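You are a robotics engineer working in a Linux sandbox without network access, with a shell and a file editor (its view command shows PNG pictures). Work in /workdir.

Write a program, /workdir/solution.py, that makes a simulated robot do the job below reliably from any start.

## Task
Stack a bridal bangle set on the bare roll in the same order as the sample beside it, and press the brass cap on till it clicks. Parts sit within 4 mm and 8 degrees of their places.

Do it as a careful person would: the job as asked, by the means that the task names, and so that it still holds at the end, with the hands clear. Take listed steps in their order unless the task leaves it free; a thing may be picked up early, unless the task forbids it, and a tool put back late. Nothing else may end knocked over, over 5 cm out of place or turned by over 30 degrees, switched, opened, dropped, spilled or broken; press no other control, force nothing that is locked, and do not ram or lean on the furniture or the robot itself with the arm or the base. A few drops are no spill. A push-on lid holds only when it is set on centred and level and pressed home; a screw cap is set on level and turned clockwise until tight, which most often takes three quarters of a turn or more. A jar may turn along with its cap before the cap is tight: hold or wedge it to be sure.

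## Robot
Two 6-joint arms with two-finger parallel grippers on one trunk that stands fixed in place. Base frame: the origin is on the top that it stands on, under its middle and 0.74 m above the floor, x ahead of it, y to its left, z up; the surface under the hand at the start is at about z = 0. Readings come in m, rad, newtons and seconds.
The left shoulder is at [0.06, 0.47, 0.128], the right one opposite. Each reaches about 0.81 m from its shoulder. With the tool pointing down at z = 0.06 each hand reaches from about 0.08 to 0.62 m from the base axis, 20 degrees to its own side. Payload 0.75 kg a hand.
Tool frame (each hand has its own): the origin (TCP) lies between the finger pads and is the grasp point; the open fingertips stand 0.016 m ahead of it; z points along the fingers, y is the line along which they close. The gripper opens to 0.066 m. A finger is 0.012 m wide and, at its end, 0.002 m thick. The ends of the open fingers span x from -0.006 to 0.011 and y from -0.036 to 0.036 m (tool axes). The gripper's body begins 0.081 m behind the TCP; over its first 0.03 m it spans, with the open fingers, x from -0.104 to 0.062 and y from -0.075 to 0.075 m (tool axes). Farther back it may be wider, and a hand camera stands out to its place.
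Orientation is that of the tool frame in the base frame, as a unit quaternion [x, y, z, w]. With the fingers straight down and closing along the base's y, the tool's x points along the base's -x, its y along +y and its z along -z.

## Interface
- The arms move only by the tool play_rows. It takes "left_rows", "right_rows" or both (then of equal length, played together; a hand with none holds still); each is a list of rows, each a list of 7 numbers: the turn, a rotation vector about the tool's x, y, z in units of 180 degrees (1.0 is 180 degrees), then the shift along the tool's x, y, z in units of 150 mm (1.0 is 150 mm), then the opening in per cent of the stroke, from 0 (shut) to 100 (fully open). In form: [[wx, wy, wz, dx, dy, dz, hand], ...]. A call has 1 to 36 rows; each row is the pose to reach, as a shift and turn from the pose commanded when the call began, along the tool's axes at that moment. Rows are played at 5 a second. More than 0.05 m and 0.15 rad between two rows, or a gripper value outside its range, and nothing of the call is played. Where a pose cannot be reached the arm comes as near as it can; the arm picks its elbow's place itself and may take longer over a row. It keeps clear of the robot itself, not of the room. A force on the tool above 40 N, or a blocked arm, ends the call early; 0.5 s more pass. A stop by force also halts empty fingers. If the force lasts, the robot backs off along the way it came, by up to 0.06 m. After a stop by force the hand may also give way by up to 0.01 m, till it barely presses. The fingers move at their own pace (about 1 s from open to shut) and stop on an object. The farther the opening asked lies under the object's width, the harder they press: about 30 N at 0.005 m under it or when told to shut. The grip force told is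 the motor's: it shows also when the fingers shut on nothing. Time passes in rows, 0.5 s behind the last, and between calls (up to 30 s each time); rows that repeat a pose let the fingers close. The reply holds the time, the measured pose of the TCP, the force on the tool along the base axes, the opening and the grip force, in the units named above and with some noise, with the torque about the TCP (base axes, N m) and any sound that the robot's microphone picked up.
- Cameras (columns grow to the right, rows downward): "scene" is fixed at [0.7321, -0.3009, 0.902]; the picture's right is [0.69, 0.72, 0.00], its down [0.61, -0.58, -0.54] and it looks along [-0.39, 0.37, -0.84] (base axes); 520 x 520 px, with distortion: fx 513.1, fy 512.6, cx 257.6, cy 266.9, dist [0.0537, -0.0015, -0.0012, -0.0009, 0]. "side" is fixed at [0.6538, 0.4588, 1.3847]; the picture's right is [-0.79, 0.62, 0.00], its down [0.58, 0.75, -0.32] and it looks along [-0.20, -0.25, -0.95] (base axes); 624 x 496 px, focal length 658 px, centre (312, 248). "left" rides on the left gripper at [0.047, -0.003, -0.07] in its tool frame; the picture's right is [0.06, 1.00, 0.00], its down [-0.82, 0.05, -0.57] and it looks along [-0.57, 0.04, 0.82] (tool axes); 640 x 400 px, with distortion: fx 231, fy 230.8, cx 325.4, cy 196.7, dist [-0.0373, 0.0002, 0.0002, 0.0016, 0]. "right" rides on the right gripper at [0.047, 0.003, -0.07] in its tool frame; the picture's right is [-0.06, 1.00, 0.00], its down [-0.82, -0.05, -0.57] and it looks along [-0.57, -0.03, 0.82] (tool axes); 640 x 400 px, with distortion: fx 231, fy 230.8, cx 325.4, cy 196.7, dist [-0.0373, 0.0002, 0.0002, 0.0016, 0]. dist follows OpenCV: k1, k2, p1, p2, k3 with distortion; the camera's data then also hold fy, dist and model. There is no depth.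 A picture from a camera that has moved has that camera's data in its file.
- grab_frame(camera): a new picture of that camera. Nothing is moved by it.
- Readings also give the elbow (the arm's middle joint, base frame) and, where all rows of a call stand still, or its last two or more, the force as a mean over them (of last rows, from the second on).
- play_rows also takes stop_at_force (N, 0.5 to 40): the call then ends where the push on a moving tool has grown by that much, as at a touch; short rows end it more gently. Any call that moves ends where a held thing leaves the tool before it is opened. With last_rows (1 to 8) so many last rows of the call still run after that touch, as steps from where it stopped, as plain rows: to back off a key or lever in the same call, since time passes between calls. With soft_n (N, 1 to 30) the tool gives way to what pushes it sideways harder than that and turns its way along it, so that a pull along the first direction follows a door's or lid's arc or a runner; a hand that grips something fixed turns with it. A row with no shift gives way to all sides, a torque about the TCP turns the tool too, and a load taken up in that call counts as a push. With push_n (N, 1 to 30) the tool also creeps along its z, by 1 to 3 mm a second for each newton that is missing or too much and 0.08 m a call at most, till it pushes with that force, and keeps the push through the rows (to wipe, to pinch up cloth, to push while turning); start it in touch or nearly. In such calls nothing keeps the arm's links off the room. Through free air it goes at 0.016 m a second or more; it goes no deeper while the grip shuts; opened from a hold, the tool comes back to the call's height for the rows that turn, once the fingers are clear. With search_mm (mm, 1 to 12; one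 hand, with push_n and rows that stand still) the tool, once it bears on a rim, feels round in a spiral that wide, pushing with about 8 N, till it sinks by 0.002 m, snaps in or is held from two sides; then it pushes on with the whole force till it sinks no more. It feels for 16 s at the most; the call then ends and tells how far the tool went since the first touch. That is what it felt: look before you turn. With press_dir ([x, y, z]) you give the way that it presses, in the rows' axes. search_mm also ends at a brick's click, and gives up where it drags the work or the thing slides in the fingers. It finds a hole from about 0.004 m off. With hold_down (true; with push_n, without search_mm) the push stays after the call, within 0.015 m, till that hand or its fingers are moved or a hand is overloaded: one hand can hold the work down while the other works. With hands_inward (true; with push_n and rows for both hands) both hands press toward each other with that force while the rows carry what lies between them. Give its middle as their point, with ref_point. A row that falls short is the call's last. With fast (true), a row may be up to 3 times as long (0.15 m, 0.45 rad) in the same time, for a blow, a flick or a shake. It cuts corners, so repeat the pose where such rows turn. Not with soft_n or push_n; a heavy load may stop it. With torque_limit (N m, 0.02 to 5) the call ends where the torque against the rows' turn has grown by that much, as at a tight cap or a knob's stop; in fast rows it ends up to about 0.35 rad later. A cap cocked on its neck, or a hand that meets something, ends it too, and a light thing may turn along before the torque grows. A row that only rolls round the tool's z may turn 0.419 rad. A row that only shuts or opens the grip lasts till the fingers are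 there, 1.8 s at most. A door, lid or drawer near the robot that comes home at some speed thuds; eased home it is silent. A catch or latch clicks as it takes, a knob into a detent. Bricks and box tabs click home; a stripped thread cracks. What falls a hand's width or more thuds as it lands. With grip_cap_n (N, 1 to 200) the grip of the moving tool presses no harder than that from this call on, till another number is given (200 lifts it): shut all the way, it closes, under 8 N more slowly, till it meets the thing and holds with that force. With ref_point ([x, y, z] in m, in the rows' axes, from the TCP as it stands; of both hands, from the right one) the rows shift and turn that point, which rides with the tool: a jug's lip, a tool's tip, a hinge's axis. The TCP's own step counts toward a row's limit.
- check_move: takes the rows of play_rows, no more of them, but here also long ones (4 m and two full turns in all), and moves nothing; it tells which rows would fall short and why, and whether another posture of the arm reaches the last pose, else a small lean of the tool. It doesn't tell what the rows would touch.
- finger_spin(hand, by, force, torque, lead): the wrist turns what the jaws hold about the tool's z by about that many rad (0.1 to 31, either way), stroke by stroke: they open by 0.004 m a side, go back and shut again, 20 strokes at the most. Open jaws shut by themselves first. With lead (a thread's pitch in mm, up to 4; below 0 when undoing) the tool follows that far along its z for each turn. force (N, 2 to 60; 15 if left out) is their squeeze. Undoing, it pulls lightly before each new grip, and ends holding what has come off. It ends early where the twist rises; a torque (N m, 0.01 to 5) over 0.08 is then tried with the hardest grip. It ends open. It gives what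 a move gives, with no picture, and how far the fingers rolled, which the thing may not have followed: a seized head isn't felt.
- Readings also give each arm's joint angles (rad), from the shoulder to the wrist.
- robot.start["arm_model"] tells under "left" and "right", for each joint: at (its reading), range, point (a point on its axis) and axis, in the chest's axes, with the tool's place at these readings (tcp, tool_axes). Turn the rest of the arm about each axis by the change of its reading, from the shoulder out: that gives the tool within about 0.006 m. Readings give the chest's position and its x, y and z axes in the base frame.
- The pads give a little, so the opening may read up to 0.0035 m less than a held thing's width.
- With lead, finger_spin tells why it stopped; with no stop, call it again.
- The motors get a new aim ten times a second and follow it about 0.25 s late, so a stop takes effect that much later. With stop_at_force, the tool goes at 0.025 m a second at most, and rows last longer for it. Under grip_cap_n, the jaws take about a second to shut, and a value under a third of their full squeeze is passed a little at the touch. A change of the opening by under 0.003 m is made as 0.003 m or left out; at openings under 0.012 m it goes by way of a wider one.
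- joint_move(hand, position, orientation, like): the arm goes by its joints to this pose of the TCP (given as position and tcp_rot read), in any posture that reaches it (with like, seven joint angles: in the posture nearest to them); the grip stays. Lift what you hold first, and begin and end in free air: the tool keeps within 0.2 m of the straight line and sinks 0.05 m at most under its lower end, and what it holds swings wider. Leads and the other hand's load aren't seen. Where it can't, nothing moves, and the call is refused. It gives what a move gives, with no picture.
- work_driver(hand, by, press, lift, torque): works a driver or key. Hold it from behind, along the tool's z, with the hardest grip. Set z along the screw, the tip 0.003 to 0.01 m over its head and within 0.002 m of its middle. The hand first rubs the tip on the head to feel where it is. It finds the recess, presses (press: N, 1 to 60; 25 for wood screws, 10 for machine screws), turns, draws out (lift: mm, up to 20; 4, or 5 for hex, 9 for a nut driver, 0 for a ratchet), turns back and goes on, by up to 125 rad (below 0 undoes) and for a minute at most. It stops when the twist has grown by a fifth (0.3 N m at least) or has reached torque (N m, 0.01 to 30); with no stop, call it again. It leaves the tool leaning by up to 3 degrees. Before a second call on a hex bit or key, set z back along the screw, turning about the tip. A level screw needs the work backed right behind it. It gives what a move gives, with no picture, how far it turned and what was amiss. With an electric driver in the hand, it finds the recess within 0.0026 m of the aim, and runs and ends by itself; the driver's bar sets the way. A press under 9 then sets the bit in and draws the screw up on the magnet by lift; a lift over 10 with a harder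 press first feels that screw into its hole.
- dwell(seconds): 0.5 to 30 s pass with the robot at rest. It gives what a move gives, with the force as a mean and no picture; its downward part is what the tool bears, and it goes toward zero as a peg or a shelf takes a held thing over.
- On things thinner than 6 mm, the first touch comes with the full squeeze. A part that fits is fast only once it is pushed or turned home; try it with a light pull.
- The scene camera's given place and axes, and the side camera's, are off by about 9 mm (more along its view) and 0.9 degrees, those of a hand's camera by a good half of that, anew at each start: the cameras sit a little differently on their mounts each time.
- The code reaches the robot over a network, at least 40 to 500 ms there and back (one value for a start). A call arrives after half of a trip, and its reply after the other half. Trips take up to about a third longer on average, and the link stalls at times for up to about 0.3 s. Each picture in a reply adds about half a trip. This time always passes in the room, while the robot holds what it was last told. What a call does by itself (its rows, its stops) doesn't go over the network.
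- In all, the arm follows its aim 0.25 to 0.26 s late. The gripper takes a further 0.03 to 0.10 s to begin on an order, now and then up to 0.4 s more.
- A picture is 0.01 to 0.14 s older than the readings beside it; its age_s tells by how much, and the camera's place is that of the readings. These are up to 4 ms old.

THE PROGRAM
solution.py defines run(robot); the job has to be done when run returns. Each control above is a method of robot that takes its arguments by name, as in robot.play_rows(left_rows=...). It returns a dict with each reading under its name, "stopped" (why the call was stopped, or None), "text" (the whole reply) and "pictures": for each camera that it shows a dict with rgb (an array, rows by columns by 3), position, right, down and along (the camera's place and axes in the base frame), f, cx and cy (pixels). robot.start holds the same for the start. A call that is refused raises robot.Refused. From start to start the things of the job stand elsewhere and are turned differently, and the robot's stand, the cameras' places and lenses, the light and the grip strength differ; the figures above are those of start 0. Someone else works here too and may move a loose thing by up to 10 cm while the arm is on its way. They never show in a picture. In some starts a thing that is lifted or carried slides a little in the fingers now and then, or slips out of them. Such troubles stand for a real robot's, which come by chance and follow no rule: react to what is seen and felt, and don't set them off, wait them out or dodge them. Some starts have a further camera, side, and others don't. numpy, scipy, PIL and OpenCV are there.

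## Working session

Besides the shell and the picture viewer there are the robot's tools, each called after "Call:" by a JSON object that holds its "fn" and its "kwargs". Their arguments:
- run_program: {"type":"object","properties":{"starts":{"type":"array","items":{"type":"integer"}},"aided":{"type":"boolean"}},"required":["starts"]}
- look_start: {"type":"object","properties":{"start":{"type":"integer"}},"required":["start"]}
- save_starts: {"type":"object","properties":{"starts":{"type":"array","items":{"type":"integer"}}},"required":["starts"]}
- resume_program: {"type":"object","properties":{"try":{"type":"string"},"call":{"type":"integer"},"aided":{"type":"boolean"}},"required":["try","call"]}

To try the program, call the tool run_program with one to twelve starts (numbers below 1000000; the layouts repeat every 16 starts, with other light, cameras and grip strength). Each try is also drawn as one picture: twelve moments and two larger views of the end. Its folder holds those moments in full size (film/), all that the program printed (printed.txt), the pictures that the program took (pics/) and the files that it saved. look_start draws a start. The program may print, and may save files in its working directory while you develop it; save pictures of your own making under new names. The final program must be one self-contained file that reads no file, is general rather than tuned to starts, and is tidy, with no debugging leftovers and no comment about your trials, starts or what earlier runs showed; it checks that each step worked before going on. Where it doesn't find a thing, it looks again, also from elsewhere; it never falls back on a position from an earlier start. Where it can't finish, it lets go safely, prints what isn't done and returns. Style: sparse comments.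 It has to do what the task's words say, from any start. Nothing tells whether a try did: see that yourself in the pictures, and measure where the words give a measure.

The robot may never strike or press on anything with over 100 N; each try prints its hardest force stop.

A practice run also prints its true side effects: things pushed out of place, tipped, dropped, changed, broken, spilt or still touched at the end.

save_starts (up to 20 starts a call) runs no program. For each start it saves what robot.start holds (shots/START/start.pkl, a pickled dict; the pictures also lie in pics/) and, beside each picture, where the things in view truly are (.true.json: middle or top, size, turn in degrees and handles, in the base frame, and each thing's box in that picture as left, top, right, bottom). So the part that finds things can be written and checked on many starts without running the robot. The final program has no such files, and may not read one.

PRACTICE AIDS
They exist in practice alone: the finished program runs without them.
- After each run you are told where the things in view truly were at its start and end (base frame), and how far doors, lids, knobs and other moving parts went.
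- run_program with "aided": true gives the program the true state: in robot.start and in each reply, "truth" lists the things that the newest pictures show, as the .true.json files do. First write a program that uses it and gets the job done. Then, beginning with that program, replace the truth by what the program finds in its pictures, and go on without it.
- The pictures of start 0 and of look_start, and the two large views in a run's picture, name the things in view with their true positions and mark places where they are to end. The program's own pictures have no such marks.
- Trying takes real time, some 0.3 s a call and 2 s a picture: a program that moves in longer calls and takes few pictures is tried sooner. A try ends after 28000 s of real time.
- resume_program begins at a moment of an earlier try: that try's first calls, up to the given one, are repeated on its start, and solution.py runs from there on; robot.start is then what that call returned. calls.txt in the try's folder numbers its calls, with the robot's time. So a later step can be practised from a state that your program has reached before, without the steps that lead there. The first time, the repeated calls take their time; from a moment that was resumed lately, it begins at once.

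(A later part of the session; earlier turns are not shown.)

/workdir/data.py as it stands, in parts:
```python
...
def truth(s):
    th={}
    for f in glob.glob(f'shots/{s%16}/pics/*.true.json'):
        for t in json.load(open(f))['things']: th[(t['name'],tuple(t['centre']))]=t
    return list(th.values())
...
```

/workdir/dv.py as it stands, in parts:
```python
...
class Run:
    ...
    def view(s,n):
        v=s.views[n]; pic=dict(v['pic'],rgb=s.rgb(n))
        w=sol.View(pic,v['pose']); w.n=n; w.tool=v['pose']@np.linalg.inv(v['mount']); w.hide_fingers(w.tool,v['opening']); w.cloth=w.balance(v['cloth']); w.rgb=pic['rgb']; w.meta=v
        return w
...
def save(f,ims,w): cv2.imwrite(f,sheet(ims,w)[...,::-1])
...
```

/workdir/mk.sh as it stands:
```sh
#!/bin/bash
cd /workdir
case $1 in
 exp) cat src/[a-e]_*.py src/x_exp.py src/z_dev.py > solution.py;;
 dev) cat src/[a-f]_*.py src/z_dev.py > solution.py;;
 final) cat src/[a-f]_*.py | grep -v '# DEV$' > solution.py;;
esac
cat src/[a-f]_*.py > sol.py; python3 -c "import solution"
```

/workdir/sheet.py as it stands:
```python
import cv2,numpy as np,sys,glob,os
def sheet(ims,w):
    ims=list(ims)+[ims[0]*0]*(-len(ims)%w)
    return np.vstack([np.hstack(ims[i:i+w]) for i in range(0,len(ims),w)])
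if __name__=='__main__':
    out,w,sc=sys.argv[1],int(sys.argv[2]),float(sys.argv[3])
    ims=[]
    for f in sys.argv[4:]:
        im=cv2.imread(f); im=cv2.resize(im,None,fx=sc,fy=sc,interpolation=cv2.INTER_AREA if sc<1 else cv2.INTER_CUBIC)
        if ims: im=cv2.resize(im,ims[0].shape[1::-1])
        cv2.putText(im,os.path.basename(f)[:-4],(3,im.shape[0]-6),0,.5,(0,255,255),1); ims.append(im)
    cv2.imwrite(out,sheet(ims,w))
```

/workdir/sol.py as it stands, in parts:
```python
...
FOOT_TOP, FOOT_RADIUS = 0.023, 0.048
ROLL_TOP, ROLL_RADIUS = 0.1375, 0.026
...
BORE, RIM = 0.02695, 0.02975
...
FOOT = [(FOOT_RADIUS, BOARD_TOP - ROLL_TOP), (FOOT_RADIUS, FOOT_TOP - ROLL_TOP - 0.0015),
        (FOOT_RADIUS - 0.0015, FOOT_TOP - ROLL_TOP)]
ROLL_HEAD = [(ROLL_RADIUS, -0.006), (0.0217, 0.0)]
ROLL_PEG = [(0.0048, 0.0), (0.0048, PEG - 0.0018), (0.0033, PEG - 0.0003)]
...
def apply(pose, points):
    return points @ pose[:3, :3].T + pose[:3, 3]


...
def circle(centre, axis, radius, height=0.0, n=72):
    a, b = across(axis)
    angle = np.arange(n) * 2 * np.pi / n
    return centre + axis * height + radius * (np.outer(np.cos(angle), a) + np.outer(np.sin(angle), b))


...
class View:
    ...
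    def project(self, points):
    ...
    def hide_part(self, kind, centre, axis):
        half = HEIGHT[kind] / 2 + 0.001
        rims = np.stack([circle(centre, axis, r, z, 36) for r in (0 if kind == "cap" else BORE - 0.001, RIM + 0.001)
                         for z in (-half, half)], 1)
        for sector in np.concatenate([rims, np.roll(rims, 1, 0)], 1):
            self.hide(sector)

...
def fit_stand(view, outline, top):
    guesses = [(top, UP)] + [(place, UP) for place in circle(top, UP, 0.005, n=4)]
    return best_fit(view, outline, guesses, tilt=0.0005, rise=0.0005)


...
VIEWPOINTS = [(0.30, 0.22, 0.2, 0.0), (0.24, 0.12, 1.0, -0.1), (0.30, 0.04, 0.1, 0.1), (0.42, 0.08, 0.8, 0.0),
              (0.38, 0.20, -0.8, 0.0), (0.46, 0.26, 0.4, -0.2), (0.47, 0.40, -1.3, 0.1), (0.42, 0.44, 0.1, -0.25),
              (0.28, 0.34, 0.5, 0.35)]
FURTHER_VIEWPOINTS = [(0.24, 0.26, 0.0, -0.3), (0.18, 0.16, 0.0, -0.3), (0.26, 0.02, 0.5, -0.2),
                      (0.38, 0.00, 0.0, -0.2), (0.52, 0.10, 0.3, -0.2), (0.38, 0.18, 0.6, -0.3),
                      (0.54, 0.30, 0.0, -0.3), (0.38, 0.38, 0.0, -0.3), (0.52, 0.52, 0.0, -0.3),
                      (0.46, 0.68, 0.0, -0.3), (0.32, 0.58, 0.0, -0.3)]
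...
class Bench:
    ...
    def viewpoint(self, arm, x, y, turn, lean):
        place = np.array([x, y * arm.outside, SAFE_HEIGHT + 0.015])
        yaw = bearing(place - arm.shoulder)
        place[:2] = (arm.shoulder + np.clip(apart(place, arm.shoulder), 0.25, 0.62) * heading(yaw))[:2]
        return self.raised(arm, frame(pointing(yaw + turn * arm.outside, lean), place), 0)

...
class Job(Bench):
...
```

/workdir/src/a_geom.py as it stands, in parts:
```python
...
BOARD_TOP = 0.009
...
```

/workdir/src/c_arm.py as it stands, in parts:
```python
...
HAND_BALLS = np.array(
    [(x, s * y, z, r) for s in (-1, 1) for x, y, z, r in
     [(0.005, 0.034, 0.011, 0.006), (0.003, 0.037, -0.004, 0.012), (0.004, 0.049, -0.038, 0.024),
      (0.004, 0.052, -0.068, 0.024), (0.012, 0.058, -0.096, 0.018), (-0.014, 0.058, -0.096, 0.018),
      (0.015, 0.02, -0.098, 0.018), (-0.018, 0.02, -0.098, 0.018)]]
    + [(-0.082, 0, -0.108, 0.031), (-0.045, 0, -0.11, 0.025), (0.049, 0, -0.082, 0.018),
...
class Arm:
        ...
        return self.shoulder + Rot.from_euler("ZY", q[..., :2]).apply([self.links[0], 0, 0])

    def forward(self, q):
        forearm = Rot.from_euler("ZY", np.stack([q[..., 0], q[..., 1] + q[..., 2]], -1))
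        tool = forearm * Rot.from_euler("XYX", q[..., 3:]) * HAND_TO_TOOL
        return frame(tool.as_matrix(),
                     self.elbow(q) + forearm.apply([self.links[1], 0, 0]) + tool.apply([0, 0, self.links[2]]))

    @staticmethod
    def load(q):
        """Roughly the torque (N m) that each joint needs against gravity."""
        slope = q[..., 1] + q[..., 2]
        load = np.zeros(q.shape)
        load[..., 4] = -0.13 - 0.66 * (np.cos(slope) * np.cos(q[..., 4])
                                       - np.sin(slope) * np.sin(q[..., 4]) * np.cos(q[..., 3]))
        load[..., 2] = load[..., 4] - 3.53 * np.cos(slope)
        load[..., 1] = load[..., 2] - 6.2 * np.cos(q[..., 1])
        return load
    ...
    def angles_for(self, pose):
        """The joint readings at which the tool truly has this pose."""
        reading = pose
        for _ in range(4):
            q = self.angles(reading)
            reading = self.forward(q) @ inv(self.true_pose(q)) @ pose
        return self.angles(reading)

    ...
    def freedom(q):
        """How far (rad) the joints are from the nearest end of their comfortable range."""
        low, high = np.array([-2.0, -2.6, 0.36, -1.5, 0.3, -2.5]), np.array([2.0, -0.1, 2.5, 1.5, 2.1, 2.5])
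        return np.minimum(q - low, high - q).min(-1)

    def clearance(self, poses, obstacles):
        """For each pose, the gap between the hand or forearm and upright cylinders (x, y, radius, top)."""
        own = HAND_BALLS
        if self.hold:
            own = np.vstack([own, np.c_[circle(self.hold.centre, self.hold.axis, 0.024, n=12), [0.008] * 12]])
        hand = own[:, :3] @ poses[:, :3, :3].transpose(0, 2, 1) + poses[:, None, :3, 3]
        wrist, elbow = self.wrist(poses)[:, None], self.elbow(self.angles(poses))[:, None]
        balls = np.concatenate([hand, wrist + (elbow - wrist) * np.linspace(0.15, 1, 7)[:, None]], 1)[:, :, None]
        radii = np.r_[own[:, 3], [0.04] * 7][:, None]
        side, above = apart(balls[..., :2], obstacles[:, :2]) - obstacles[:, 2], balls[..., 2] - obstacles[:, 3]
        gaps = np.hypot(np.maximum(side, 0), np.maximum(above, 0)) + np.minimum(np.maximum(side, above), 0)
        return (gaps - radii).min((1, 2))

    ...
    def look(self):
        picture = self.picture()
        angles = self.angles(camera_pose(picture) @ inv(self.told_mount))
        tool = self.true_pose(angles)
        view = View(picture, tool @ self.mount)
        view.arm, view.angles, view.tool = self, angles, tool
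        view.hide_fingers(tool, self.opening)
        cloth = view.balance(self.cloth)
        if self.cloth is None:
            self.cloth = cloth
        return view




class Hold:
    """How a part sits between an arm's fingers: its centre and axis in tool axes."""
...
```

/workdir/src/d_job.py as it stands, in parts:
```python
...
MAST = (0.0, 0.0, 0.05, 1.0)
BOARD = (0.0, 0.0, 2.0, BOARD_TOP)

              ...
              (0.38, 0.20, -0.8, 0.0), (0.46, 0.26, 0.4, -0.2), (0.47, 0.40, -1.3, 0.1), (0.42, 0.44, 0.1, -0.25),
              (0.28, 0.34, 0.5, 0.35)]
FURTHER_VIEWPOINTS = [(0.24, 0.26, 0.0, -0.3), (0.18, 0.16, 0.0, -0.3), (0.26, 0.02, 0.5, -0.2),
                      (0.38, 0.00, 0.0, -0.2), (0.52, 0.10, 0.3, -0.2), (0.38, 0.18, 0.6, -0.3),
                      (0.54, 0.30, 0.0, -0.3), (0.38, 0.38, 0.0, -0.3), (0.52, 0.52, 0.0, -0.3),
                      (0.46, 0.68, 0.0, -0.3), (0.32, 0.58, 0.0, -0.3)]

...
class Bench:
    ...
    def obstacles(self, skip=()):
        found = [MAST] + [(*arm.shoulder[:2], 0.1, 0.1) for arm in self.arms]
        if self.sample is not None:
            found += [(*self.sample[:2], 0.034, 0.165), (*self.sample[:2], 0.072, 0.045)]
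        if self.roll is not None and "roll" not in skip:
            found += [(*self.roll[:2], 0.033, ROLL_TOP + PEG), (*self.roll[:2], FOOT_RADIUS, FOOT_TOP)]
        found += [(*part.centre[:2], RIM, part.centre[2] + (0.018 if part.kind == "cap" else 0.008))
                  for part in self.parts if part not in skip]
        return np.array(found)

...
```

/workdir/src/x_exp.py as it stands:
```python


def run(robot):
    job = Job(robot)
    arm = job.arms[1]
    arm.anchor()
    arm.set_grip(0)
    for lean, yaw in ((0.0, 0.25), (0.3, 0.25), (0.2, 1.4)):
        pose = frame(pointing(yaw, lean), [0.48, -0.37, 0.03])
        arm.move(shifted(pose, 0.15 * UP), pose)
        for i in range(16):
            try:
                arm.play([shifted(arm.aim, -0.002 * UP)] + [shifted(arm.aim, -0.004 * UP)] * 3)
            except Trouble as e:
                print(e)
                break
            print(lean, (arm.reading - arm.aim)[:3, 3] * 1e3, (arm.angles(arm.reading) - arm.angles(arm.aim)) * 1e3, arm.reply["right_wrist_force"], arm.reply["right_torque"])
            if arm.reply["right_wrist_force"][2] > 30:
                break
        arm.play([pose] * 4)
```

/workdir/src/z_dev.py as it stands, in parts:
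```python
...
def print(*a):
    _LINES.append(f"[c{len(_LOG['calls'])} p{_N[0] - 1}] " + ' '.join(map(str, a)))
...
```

View /workdir/start0/pics/000_scene.png

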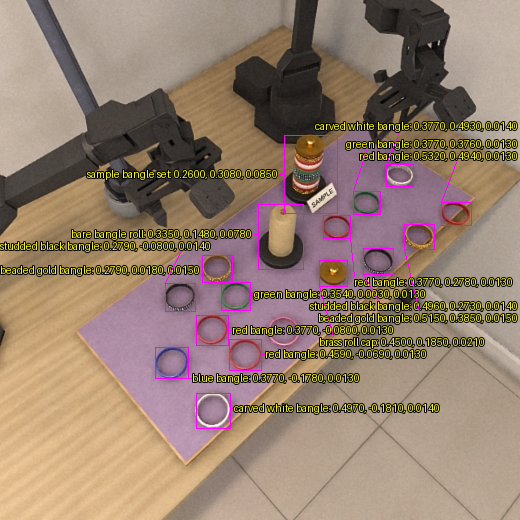

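```bash
cd /workdir && cp -r src src_010 && python3 - <<'E'
import re
p='src/c_arm.py'; s=open(p).read()
old=s[s.index("    @staticmethod\n    def freedom(q):"):s.index("    def clearance(")]
new='''    def freedom(self, q):
        """How far (rad) the joints are from the end of their comfortable range, or the elbow from the bench's edge."""
        low, high = np.array([-2.0, -2.6, 0.36, -1.5, 0.3, -2.5]), np.array([2.0, -0.1, 2.5, 1.5, 2.1, 2.5])
        tip = Rot.from_euler("ZY", q[..., :2] - [0, 0.2]).apply([self.links[0], 0, 0])
        room = np.minimum(0.075 - tip[..., 1] * self.outside, 0.18 + tip[..., 0])
        return np.minimum(np.minimum(q - low, high - q).min(-1), 10 * room)

'''
s=s.replace(old,new).replace("        return view\n\n\n\n\nclass Hold","        return view\n\n\nclass Hold")
open(p,'w').write(s)
E
./mk.sh dev; cat > t1.py <<'E'
import pickle,numpy as np
from sol import *
np.set_printoptions(precision=3,suppress=True,linewidth=190)
class R:
    def __init__(s,n): s.start=pickle.load(open(f'shots/{n}/start.pkl','rb'))
    def grab_frame(s,camera): return s.start
    class Refused(Exception): pass
if __name__=='__main__':
    j=Job(R(0)); a=j.arms[0]
    for vp in VIEWPOINTS+FURTHER_VIEWPOINTS+[(0.33,0.38,0.5,0.35),(0.32,0.40,0.5,0.3),(0.30,0.42,0.5,0.3),(0.52,0.46,0,-0.3),(0.36,0.46,0,-0.3)]:
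        p=j.viewpoint(a,*vp); q=a.angles_for(p)
        hb=HAND_BALLS[:,:3]@p[:3,:3].T+p[:3,3]
        tip=Rot.from_euler("ZY", q[:2] - [0, 0.2]).apply([a.links[0], 0, 0])+a.shoulder
        print(vp,p[:3,3],q,round(a.freedom(q),2),'hand ymax %.3f'%(hb[:,1]+HAND_BALLS[:,3]).max(),tip)
    import data
    for s in range(16):
        T=data.truth(s); P=np.array([t['centre'] for t in T if t['name'].endswith(('bangle','cap'))])
        print(s,P.min(0),P.max(0),[np.array(t['centre'][:2]) for t in T if 'roll' in t['name'] and 'cap' not in t['name'] or 'sample' in t['name']])
E
python3 t1.py
```

```text
(0.3, 0.22, 0.2, 0.0) [0.3   0.22  0.235] [-0.806 -1.418  1.404 -0.     1.585 -0.2  ] 0.52 hand ymax 0.293 [0.05  0.48  0.434]
(0.24, 0.12, 1.0, -0.1) [0.24  0.12  0.235] [-1.055 -1.219  1.158 -0.082  1.689 -0.966] 0.41 hand ymax 0.196 [0.083 0.43  0.431]
(0.3, 0.04, 0.1, 0.1) [0.3   0.04  0.235] [-1.066 -0.949  0.759  0.01   1.662 -0.103] 0.4 hand ymax 0.109 [0.121 0.361 0.407]
(0.42, 0.08, 0.8, 0.0) [0.414 0.087 0.235] [-0.826 -0.778  0.469  0.     1.79  -0.8  ] 0.11 hand ymax 0.169 [0.176 0.344 0.382]
(0.38, 0.2, -0.8, 0.0) [0.38  0.2   0.235] [-0.701 -1.169  1.085 -0.     1.655  0.8  ] 0.45 hand ymax 0.267 [0.107 0.43  0.428]
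(0.46, 0.26, 0.4, -0.2) [0.46  0.26  0.235] [-0.452 -0.874  0.645 -0.078  1.985 -0.393] 0.11 hand ymax 0.335 [0.191 0.406 0.397]
(0.47, 0.4, -1.3, 0.1) [0.47  0.4   0.235] [-0.123 -1.197  1.128 -0.098  1.618  1.341] 0.48 hand ymax 0.475 [0.113 0.464 0.429]
(0.42, 0.44, 0.1, -0.25) [0.42  0.44  0.235] [-0.071 -1.2    1.15  -0.023  1.871 -0.092] 0.23 hand ymax 0.517 [0.112 0.466 0.43 ]
(0.28, 0.34, 0.5, 0.35) [0.28  0.34  0.235] [-0.701 -1.91   1.89   0.221  1.317 -0.693] -0.26 hand ymax 0.417 [-0.06   0.571  0.391]
(0.24, 0.26, 0.0, -0.3) [0.24  0.26  0.235] [-0.863 -1.454  1.474 -0.     1.85  -0.   ] 0.25 hand ymax 0.310 [0.044 0.489 0.433]
(0.18, 0.16, 0.0, -0.3) [0.18  0.16  0.235] [-1.202 -1.267  1.248  0.     1.89   0.   ] 0.21 hand ymax 0.199 [0.072 0.44  0.432]
(0.26, 0.02, 0.5, -0.2) [0.256 0.028 0.235] [-1.115 -0.798  0.508 -0.099  1.949 -0.49 ] 0.15 hand ymax 0.096 [0.133 0.321 0.385]
(0.38, 0.0, 0.0, -0.2) [0.36  0.03  0.235] [-0.973 -0.801  0.516  0.     1.696 -0.   ] 0.16 hand ymax 0.103 [0.153 0.334 0.386]
(0.52, 0.1, 0.3, -0.2) [0.487 0.126 0.235] [-0.654 -0.791  0.508 -0.064  1.626 -0.275] 0.15 hand ymax 0.220 [0.193 0.368 0.384]
(0.38, 0.18, 0.6, -0.3) [0.38  0.18  0.235] [-0.667 -0.914  0.727 -0.166  2.012 -0.583] 0.09 hand ymax 0.253 [0.166 0.387 0.403]
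(0.54, 0.3, 0.0, -0.3) [0.52  0.307 0.235] [-0.341 -0.761  0.44   0.     1.982  0.   ] 0.08 hand ymax 0.381 [0.225 0.412 0.379]
(0.38, 0.38, 0.0, -0.3) [0.38  0.38  0.235] [-0.275 -1.267  1.248  0.     1.89   0.   ] 0.21 hand ymax 0.450 [0.091 0.462 0.432]
(0.52, 0.52, 0.0, -0.3) [0.511 0.519 0.235] [ 0.108 -0.838  0.585  0.     2.033  0.   ] 0.07 hand ymax 0.598 [0.215 0.487 0.392]
(0.46, 0.68, 0.0, -0.3) [0.455 0.677 0.235] [ 0.483 -0.851  0.613 -0.     2.049  0.   ] 0.04 hand ymax 0.763 [0.195 0.541 0.394]
(0.32, 0.58, 0.0, -0.3) [0.32  0.58  0.235] [ 0.4   -1.435  1.454  0.     1.853 -0.   ] 0.25 hand ymax 0.668 [0.042 0.462 0.433]
(0.33, 0.38, 0.5, 0.35) [0.33  0.38  0.235] [-0.467 -1.812  1.821  0.217  1.285 -0.677] 0.16 hand ymax 0.452 [-0.057  0.529  0.405]
(0.32, 0.4, 0.5, 0.3) [0.32  0.4   0.235] [-0.393 -1.838  1.829  0.18   1.338 -0.65 ] 0.22 hand ymax 0.471 [-0.067  0.523  0.401]
(0.3, 0.42, 0.5, 0.3) [0.305 0.419 0.235] [-0.348 -1.903  1.874  0.182  1.36  -0.659] 0.22 hand ymax 0.488 [-0.086  0.523  0.392]
(0.52, 0.46, 0, -0.3) [0.511 0.46  0.235] [-0.022 -0.852  0.61   0.     2.023  0.   ] 0.08 hand ymax 0.536 [0.212 0.467 0.394]
(0.36, 0.46, 0, -0.3) [0.36  0.46  0.235] [-0.034 -1.376  1.385 -0.     1.863 -0.   ] 0.24 hand ymax 0.535 [0.058 0.47  0.434]
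0 [ 0.279 -0.181  0.013] [0.532 0.494 0.021] [array([0.335, 0.148]), array([0.26 , 0.308])]
1 [ 0.256 -0.291  0.012] [0.535 0.461 0.021] [array([0.316, 0.024]), array([0.249, 0.202])]
2 [ 0.27  -0.378  0.012] [0.532 0.335 0.021] [array([ 0.32 , -0.023]), array([0.249, 0.139])]
3 [ 0.227 -0.29   0.013] [0.492 0.529 0.021] [array([0.31 , 0.118]), array([0.235, 0.278])]
4 [ 0.221 -0.328  0.012] [0.51  0.418 0.021] [array([0.315, 0.029]), array([0.229, 0.219])]
5 [ 0.238 -0.209  0.013] [0.506 0.455 0.021] [array([0.315, 0.108]), array([0.24 , 0.269])]
6 [ 0.259 -0.359  0.013] [0.51  0.465 0.021] [array([0.322, 0.071]), array([0.256, 0.223])]
7 [ 0.264 -0.322  0.01 ] [0.531 0.407 0.019] [array([ 0.321, -0.028]), array([0.226, 0.145])]
8 [ 0.253 -0.337  0.012] [0.533 0.386 0.021] [array([0.315, 0.063]), array([0.248, 0.226])]
9 [ 0.242 -0.277  0.013] [0.515 0.449 0.021] [array([0.32 , 0.073]), array([0.246, 0.234])]
10 [ 0.236 -0.218  0.011] [0.523 0.539 0.021] [array([0.319, 0.147]), array([0.247, 0.309])]
11 [ 0.262 -0.318  0.013] [0.515 0.489 0.021] [array([0.323, 0.066]), array([0.246, 0.225])]
12 [ 0.218 -0.289  0.013] [0.518 0.419 0.021] [array([0.338, 0.101]), array([0.241, 0.255])]
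13 [ 0.257 -0.211  0.011] [0.527 0.482 0.02 ] [array([0.312, 0.097]), array([0.252, 0.28 ])]
14 [ 0.241 -0.254  0.013] [0.503 0.438 0.021] [array([0.317, 0.083]), array([0.242, 0.243])]
15 [ 0.226 -0.325  0.012] [0.501 0.429 0.021] [array([0.31 , 0.024]), array([0.24 , 0.186])]
```

```bash
cd /workdir && python3 - <<'E'
p='src/d_job.py'; s=open(p).read()
s=s.replace("(0.28, 0.34, 0.5, 0.35)]","(0.32, 0.40, 0.5, 0.3)]")
s=s.replace("""(0.38, 0.38, 0.0, -0.3), (0.52, 0.52, 0.0, -0.3),
                      (0.46, 0.68, 0.0, -0.3), (0.32, 0.58, 0.0, -0.3)]""","""(0.38, 0.36, 0.0, -0.3), (0.52, 0.46, 0.0, -0.3),
                      (0.32, 0.46, 0.0, -0.3)]""")
s=s.replace("""        found = [MAST] + [(*arm.shoulder[:2], 0.1, 0.1) for arm in self.arms]
""","""        found = [MAST]
        for arm in self.arms:
            # A wall may stand not far beyond the shoulder or the outermost part.
            edge = max([abs(arm.shoulder[1]) + 0.02]
                       + [part.centre[1] * arm.outside for part in self.parts if part.votes.total() > 1])
            found += [(*arm.shoulder[:2], 0.1, 0.1), (0.3, (edge + 0.1 + FLAT) * arm.outside, FLAT, 1.0)]
""")
s=s.replace("""BOARD = (0.0, 0.0, 2.0, BOARD_TOP)""","""FLAT = 100.0
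BOARD = (0.0, 0.0, FLAT, BOARD_TOP)""")
open(p,'w').write(s)
E
python3 --version; ./mk.sh dev; python3 dv.py 010_start7 3 2 160,60,480,400 115 119 173 174 176 177
```

```text
Python 3.13.15Traceback (most recent call last):
  File "/workdir/dv.py", line 33, in <module>
    save('v/o.png',[r.draw(n,float(sys.argv[3]),crop) for n in ns],int(sys.argv[2]))
                    ~~~~~~^^^^^^^^^^^^^^^^^^^^^^^^^^^
  File "/workdir/dv.py", line 18, in draw
    im=cv2.resize(s.rgb(n),None,fx=scale,fy=scale,interpolation=cv2.INTER_CUBIC)
                  ~~~~~^^^
  File "/workdir/dv.py", line 12, in rgb
    def rgb(s,n): return cv2.imread(s.files[n])[...,::-1].copy()
                                    ~~~~~~~^^^
IndexError: list index out of range
```

View /workdir/v/o.png

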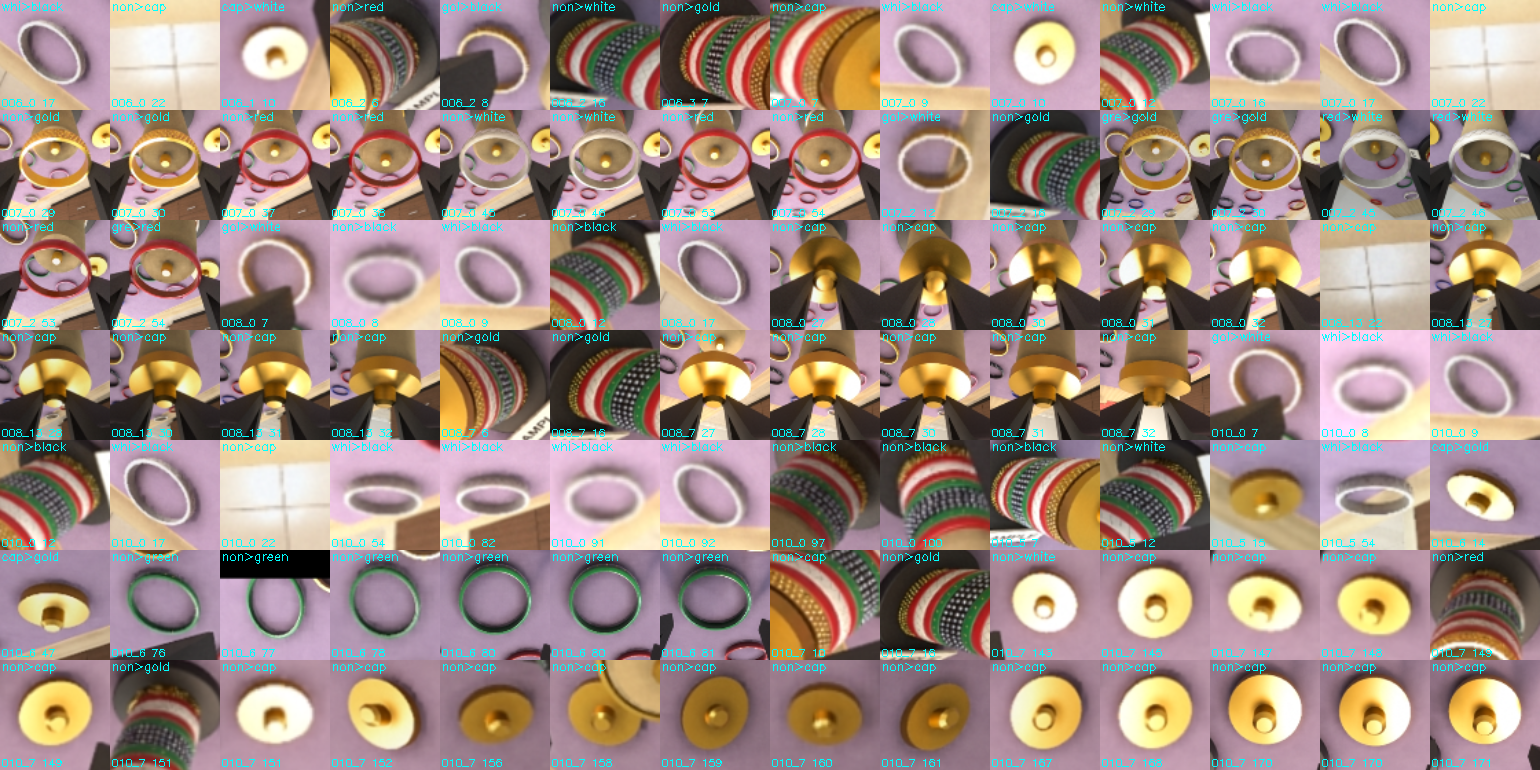

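```bash
cd /workdir && python3 dv.py 010_start7 4 2 200,0,440,300 115 119 173 174 170 171 172 112; grep -n "p11[2-9]\]\|p17[0-9]\]" runs/010_start7/dev.txt | cut -c1-170
```

```text
205:[c308 p112] sight cap [-0.3361  1.3261  0.143 ] [0.5117 0.031  0.013 ] [0.2591 0.0222 0.9656] 0.96 1.0
206:[c308 p112] plan cap [0.5117 0.031  0.013 ] 0.43 left 0.56 -0.77
207:[c310 p113] sight cap [-0.1167  0.3425  0.2124] [0.5116 0.0314 0.0132] [0.2625 0.0174 0.9648] 0.98 1.0
208:[c315 p113] gripped 0.0165 33.1 [-1.641   0.2185 -0.7503] 1.8
209:[c317 p114] held cap 0.0165 [-2.1305  0.0731  0.7881] [-0.0009 -0.9646  0.0006] 0.96 0.76
210:[c319 p115] held cap 0.0165 [-0.0418  0.0495 -0.0494] [-0.1721 -0.1801  0.1039] 0.96 0.76
211:[c319 p115] roll [-1.4252  4.8296  0.6722] [ 0.3177 -0.0251  0.1383] 0.51 0.42
212:[c325 p118] stand [ 0.3155 -0.0269  0.1375] 0.0 0.0
213:[c327 p119] held cap 0.0165 [-0.0123 -0.02    0.0222] [ 0.079   0.0267 -0.0475] 0.96 0.76
214:[c327 p119] roll [ 1.2292 -2.6308  0.3933] [ 0.3204 -0.0325  0.138 ] 0.52 0.4
254:[c440 p170] sight cap [-0.6912  0.0979 -0.1156] [0.4215 0.0074 0.0145] [-0.0259 -0.1259  0.9917] 0.91 1.0
255:[c440 p170] plan cap [0.4215 0.0074 0.0145] 0.38 left 0.4 -1.71
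256:[c442 p171] sight cap [ 0.4008  1.568  -0.7842] [0.4219 0.0089 0.0137] [-0.0126 -0.0015  0.9999] 0.93 1.0
257:[c445 p171] gripped 0.0165 32.8 [-1.6262 -0.4068 -1.2696] 4.1
258:[c447 p172] held cap 0.0165 [ 0.3167  0.1238 -0.5732] [-0.2275 -0.2757  0.0962] 0.95 0.73
259:[c449 p173] held cap 0.0165 [-0.0055  0.032   0.0496] [-0.3691 -0.1155  0.1545] 0.96 0.73
260:[c449 p173] roll [ 1.1415 -2.0563 -0.2224] [ 0.3206 -0.0321  0.1376] 0.63 0.37
261:[c451 p174] held cap 0.0165 [ 0.0332 -0.0232  0.0783] [ 0.1586 -0.0726 -0.0649] 0.95 0.73
262:[c451 p174] roll [ 0.5304  0.1218 -0.1342] [ 0.3211 -0.032   0.1374] 0.71 0.24
263:[c455 p174] press 0 [-0.4851  0.1323  3.8215] [-0.1, -1.0, 8.4] 
264:[c456 p174] press 8 [-0.8011 -0.2913  3.1934] [0.3, -0.4, 15.6] 
265:[c457 p174] NOTE play_rows None ['heard: snap']
266:[c457 p174] press 14 [-1.6618  1.1636 -1.0622] [-5.1, 9.3, 10.7] snap
267:[c463 p175] roll [-1.9292  1.6129  0.5336] [ 0.3192 -0.0304  0.138 ] 0.8 1.0
268:[c463 p175] stack gorewhregrblblgrrewhrego 3.73 
269:[c463 p175] Done: the bangles match the sample, and the cap clicked home.
270:[c464 p175] real 865 cpu 58
```

View /workdir/v/o.png

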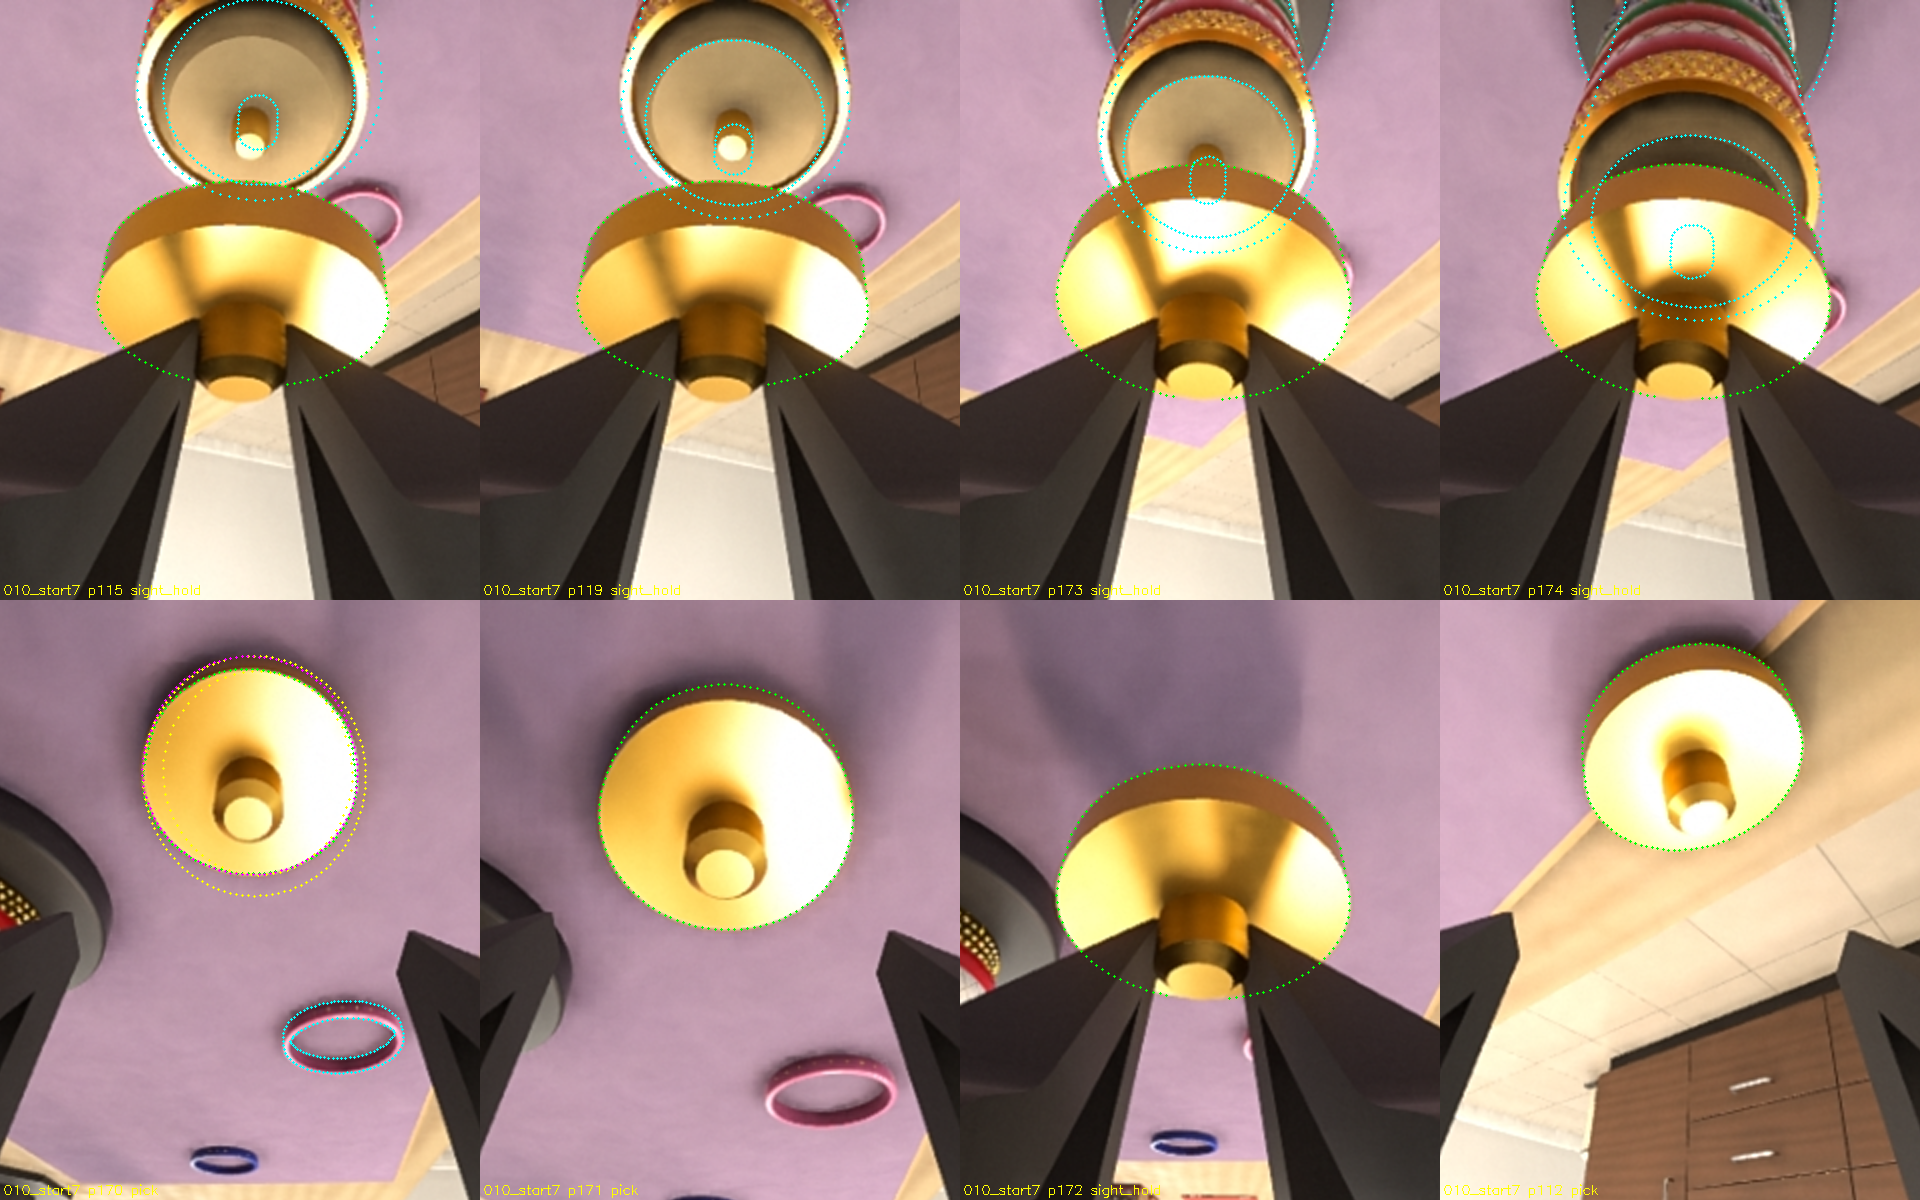

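```bash
cd /workdir && cat > t2.py <<'E'
from dv import *
from sol import *
np.set_printoptions(formatter={'float':lambda x:'%5.1f'%x})
floor=FOOT_TOP-ROLL_TOP
def variants(top):
    st=[(RIM,floor),(RIM,top)]; st2=[(RIM,floor),(RIM,top-.003),(RIM-.00055,top)]
    return dict(old=[FOOT,st,[(0.0235,-0.0025),ROLL_HEAD[1]],ROLL_PEG],face=[FOOT,st,ROLL_HEAD[1:],ROLL_PEG],face2=[FOOT,st2,ROLL_HEAD[1:],ROLL_PEG],none=[FOOT,st2,ROLL_PEG])
rng=np.random.default_rng(0); ims=[]
for run in ('010_start0','010_start5','010_start6','010_start7'):
    r=Run(run); F=r.log['fits']
    for i,f in enumerate(F):
        if f['tag']=='sight_roll' and F[i-1]['n']==f['n'] and F[i-1]['what'][1][0]=='cap':
            v=r.view(f['n']); v.hide_part('cap',*F[i-1]['r'][:2])
            ref=[g for g in F[:i] if g['tag']=='sight_roll' and g['r'][2]>.75][-1]['r'][0]
            print(run,f['n'])
            for k,pr in variants(-.0025).items():
                ol=partial(turned_outline,pr)
                res=[fit_stand(v,ol,ref+np.r_[rng.normal(0,.0025,2),0]) for _ in range(4)]
                C=np.array([x.centre for x in res]); print('   %6s'%k,(C.mean(0)-ref)*1e3,C.std(0)*1e3,'%.2f %.2f'%(np.mean([x.quality for x in res]),res[0].seen))
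                if k=='face2':
                    im=cv2.resize(v.rgb,None,fx=2,fy=2,interpolation=cv2.INTER_CUBIC)
                    for c in ol(v,res[0].centre,res[0].axis):
                        for p in v.project(c[0]): cv2.circle(im,tuple(np.round((p+.5)*2-.5).astype(int).tolist()),1,(0,255,255),-1)
                    ims.append(im[:340,470:830])
save('v/o.png',ims,5)
E
python3 t2.py
```

```text
010_start0 132
      old [  0.4   0.9  -0.4] [  0.0   0.0   0.0] 0.79 0.42
     face [  0.7   0.6  -0.1] [  0.0   0.0   0.0] 0.76 0.34
    face2 [  0.7   0.6  -0.1] [  0.0   0.0   0.0] 0.76 0.34
     none [  0.7   0.6  -0.1] [  0.0   0.0   0.0] 0.76 0.51
010_start0 133
      old [ -0.2  -0.3  -0.2] [  0.0   0.0   0.0] 0.81 0.31
     face [ -0.2  -0.4  -0.2] [  0.0   0.0   0.0] 0.80 0.31
    face2 [ -0.2  -0.3  -0.2] [  0.1   0.1   0.0] 0.80 0.31
     none [ -0.2  -0.4  -0.2] [  0.0   0.0   0.0] 0.81 0.48
010_start5 113
      old [  1.4  -0.3   0.0] [  1.1   1.4   0.2] 0.71 0.40
     face [  0.6   0.9  -0.3] [  0.0   0.0   0.0] 0.87 0.39
    face2 [  0.5   0.9  -0.1] [  0.0   0.0   0.0] 0.89 0.39
     none [ -0.3   1.7  -0.0] [  0.0   0.0   0.0] 0.92 0.33
010_start5 114
      old [  0.2  -0.4   0.0] [  0.0   0.1   0.0] 0.80 0.23
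     face [  0.2  -0.4   0.0] [  0.0   0.0   0.0] 0.81 0.23
    face2 [  0.2  -0.4   0.0] [  0.0   0.0   0.0] 0.80 0.23
     none [  0.2  -0.4   0.0] [  0.0   0.0   0.0] 0.81 0.35
010_start6 120
      old [ -1.0   1.3  -0.1] [  0.2   0.5   0.2] 0.73 0.41
     face [ -0.7   0.9  -0.0] [  1.1   1.6   0.2] 0.77 0.39
    face2 [ -0.1  -0.0  -0.0] [  0.0   0.0   0.0] 0.80 0.39
     none [ -0.8   0.5  -0.1] [  0.0   0.0   0.0] 0.89 0.33
010_start6 121
      old [ -0.5   0.6  -0.3] [  0.0   0.0   0.0] 0.88 0.23
     face [ -0.6   0.6  -0.3] [  0.0   0.0   0.0] 0.87 0.23
    face2 [ -0.6   0.6  -0.3] [  0.0   0.0   0.0] 0.86 0.23
     none [ -0.6   0.6  -0.3] [  0.0   0.0   0.0] 0.87 0.35
010_start7 115
      old [  0.3  -0.7   0.3] [  1.0   3.2   0.3] 0.49 0.40
     face [ -0.4  -0.4  -1.2] [  0.0   0.0   0.0] 0.70 0.43
    face2 [ -0.5  -0.3  -1.1] [  0.0   0.0   0.0] 0.77 0.43
     none [ -0.9   0.3  -1.1] [  0.0   0.0   0.0] 0.90 0.29
010_start7 119
      old [  0.6  -1.5   0.2] [  1.1   2.1   0.3] 0.49 0.46
     face [ -1.7   0.1  -1.1] [  2.7   1.4   0.5] 0.65 0.43
    face2 [ -0.2  -0.6  -1.1] [  0.0   0.0   0.0] 0.83 0.43
     none [ -0.6   0.2  -1.0] [  0.0   0.0   0.0] 0.91 0.29
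010_start7 123
      old [  0.7  -1.4  -0.1] [  1.3   2.1   0.2] 0.51 0.41
     face [ -0.0  -0.7  -1.4] [  0.0   0.0   0.0] 0.74 0.43
    face2 [ -0.1  -0.6  -1.2] [  0.0   0.0   0.0] 0.83 0.43
     none [ -0.6   0.1  -1.1] [  0.0   0.0   0.0] 0.90 0.29
010_start7 127
      old [  0.0  -0.6   0.2] [  1.9   3.3   0.3] 0.47 0.42
     face [ -0.2  -0.3  -1.2] [  0.0   0.0   0.0] 0.67 0.44
    face2 [ -0.3  -0.3  -1.1] [  0.0   0.0   0.0] 0.75 0.44
     none [ -0.8   0.4  -1.0] [  0.0   0.0   0.0] 0.92 0.31
010_start7 131
      old [  0.6  -1.6  -0.1] [  1.0   2.2   0.1] 0.49 0.40
     face [ -0.0  -0.5  -1.3] [  0.0   0.0   0.0] 0.74 0.42
    face2 [ -0.1  -0.5  -1.1] [  0.0   0.0   0.0] 0.77 0.42
     none [ -0.5   0.1  -1.1] [  0.0   0.0   0.0] 0.90 0.28
010_start7 135
      old [  0.6  -1.3  -0.2] [  1.2   2.1   0.2] 0.52 0.40
     face [ -0.3  -0.4  -1.1] [  0.0   0.0   0.1] 0.71 0.41
    face2 [ -0.4  -0.3  -0.9] [  0.0   0.0   0.0] 0.79 0.41
     none [ -0.7   0.3  -0.8] [  0.0   0.0   0.0] 0.93 0.28
010_start7 139
      old [ -0.3  -0.5  -0.4] [  1.2   2.5   0.2] 0.53 0.43
     face [ -0.2  -0.4  -1.1] [  0.0   0.0   0.0] 0.77 0.41
    face2 [ -0.3  -0.5  -1.1] [  0.0   0.0   0.0] 0.81 0.41
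     none [ -0.7   0.1  -0.8] [  0.0   0.0   0.0] 0.94 0.27
010_start7 173
      old [ -2.2   2.0  -0.1] [  3.3   2.5   0.3] 0.59 0.38
     face [ -0.6  -0.1  -0.8] [  0.0   0.0   0.0] 0.86 0.35
    face2 [ -0.7  -0.0  -0.6] [  0.0   0.0   0.0] 0.90 0.36
     none [ -0.7  -0.2  -0.3] [  0.0   0.1   0.0] 0.86 0.27
010_start7 174
      old [  0.1   0.4  -0.3] [  1.4   2.2   0.2] 0.71 0.30
     face [ -0.8   0.3  -0.3] [  0.0   0.0   0.0] 0.77 0.22
    face2 [ -0.8   0.3  -0.2] [  0.0   0.0   0.0] 0.80 0.22
     none [ -0.4  -0.1  -0.1] [  0.7   0.5   0.3] 0.73 0.27
```

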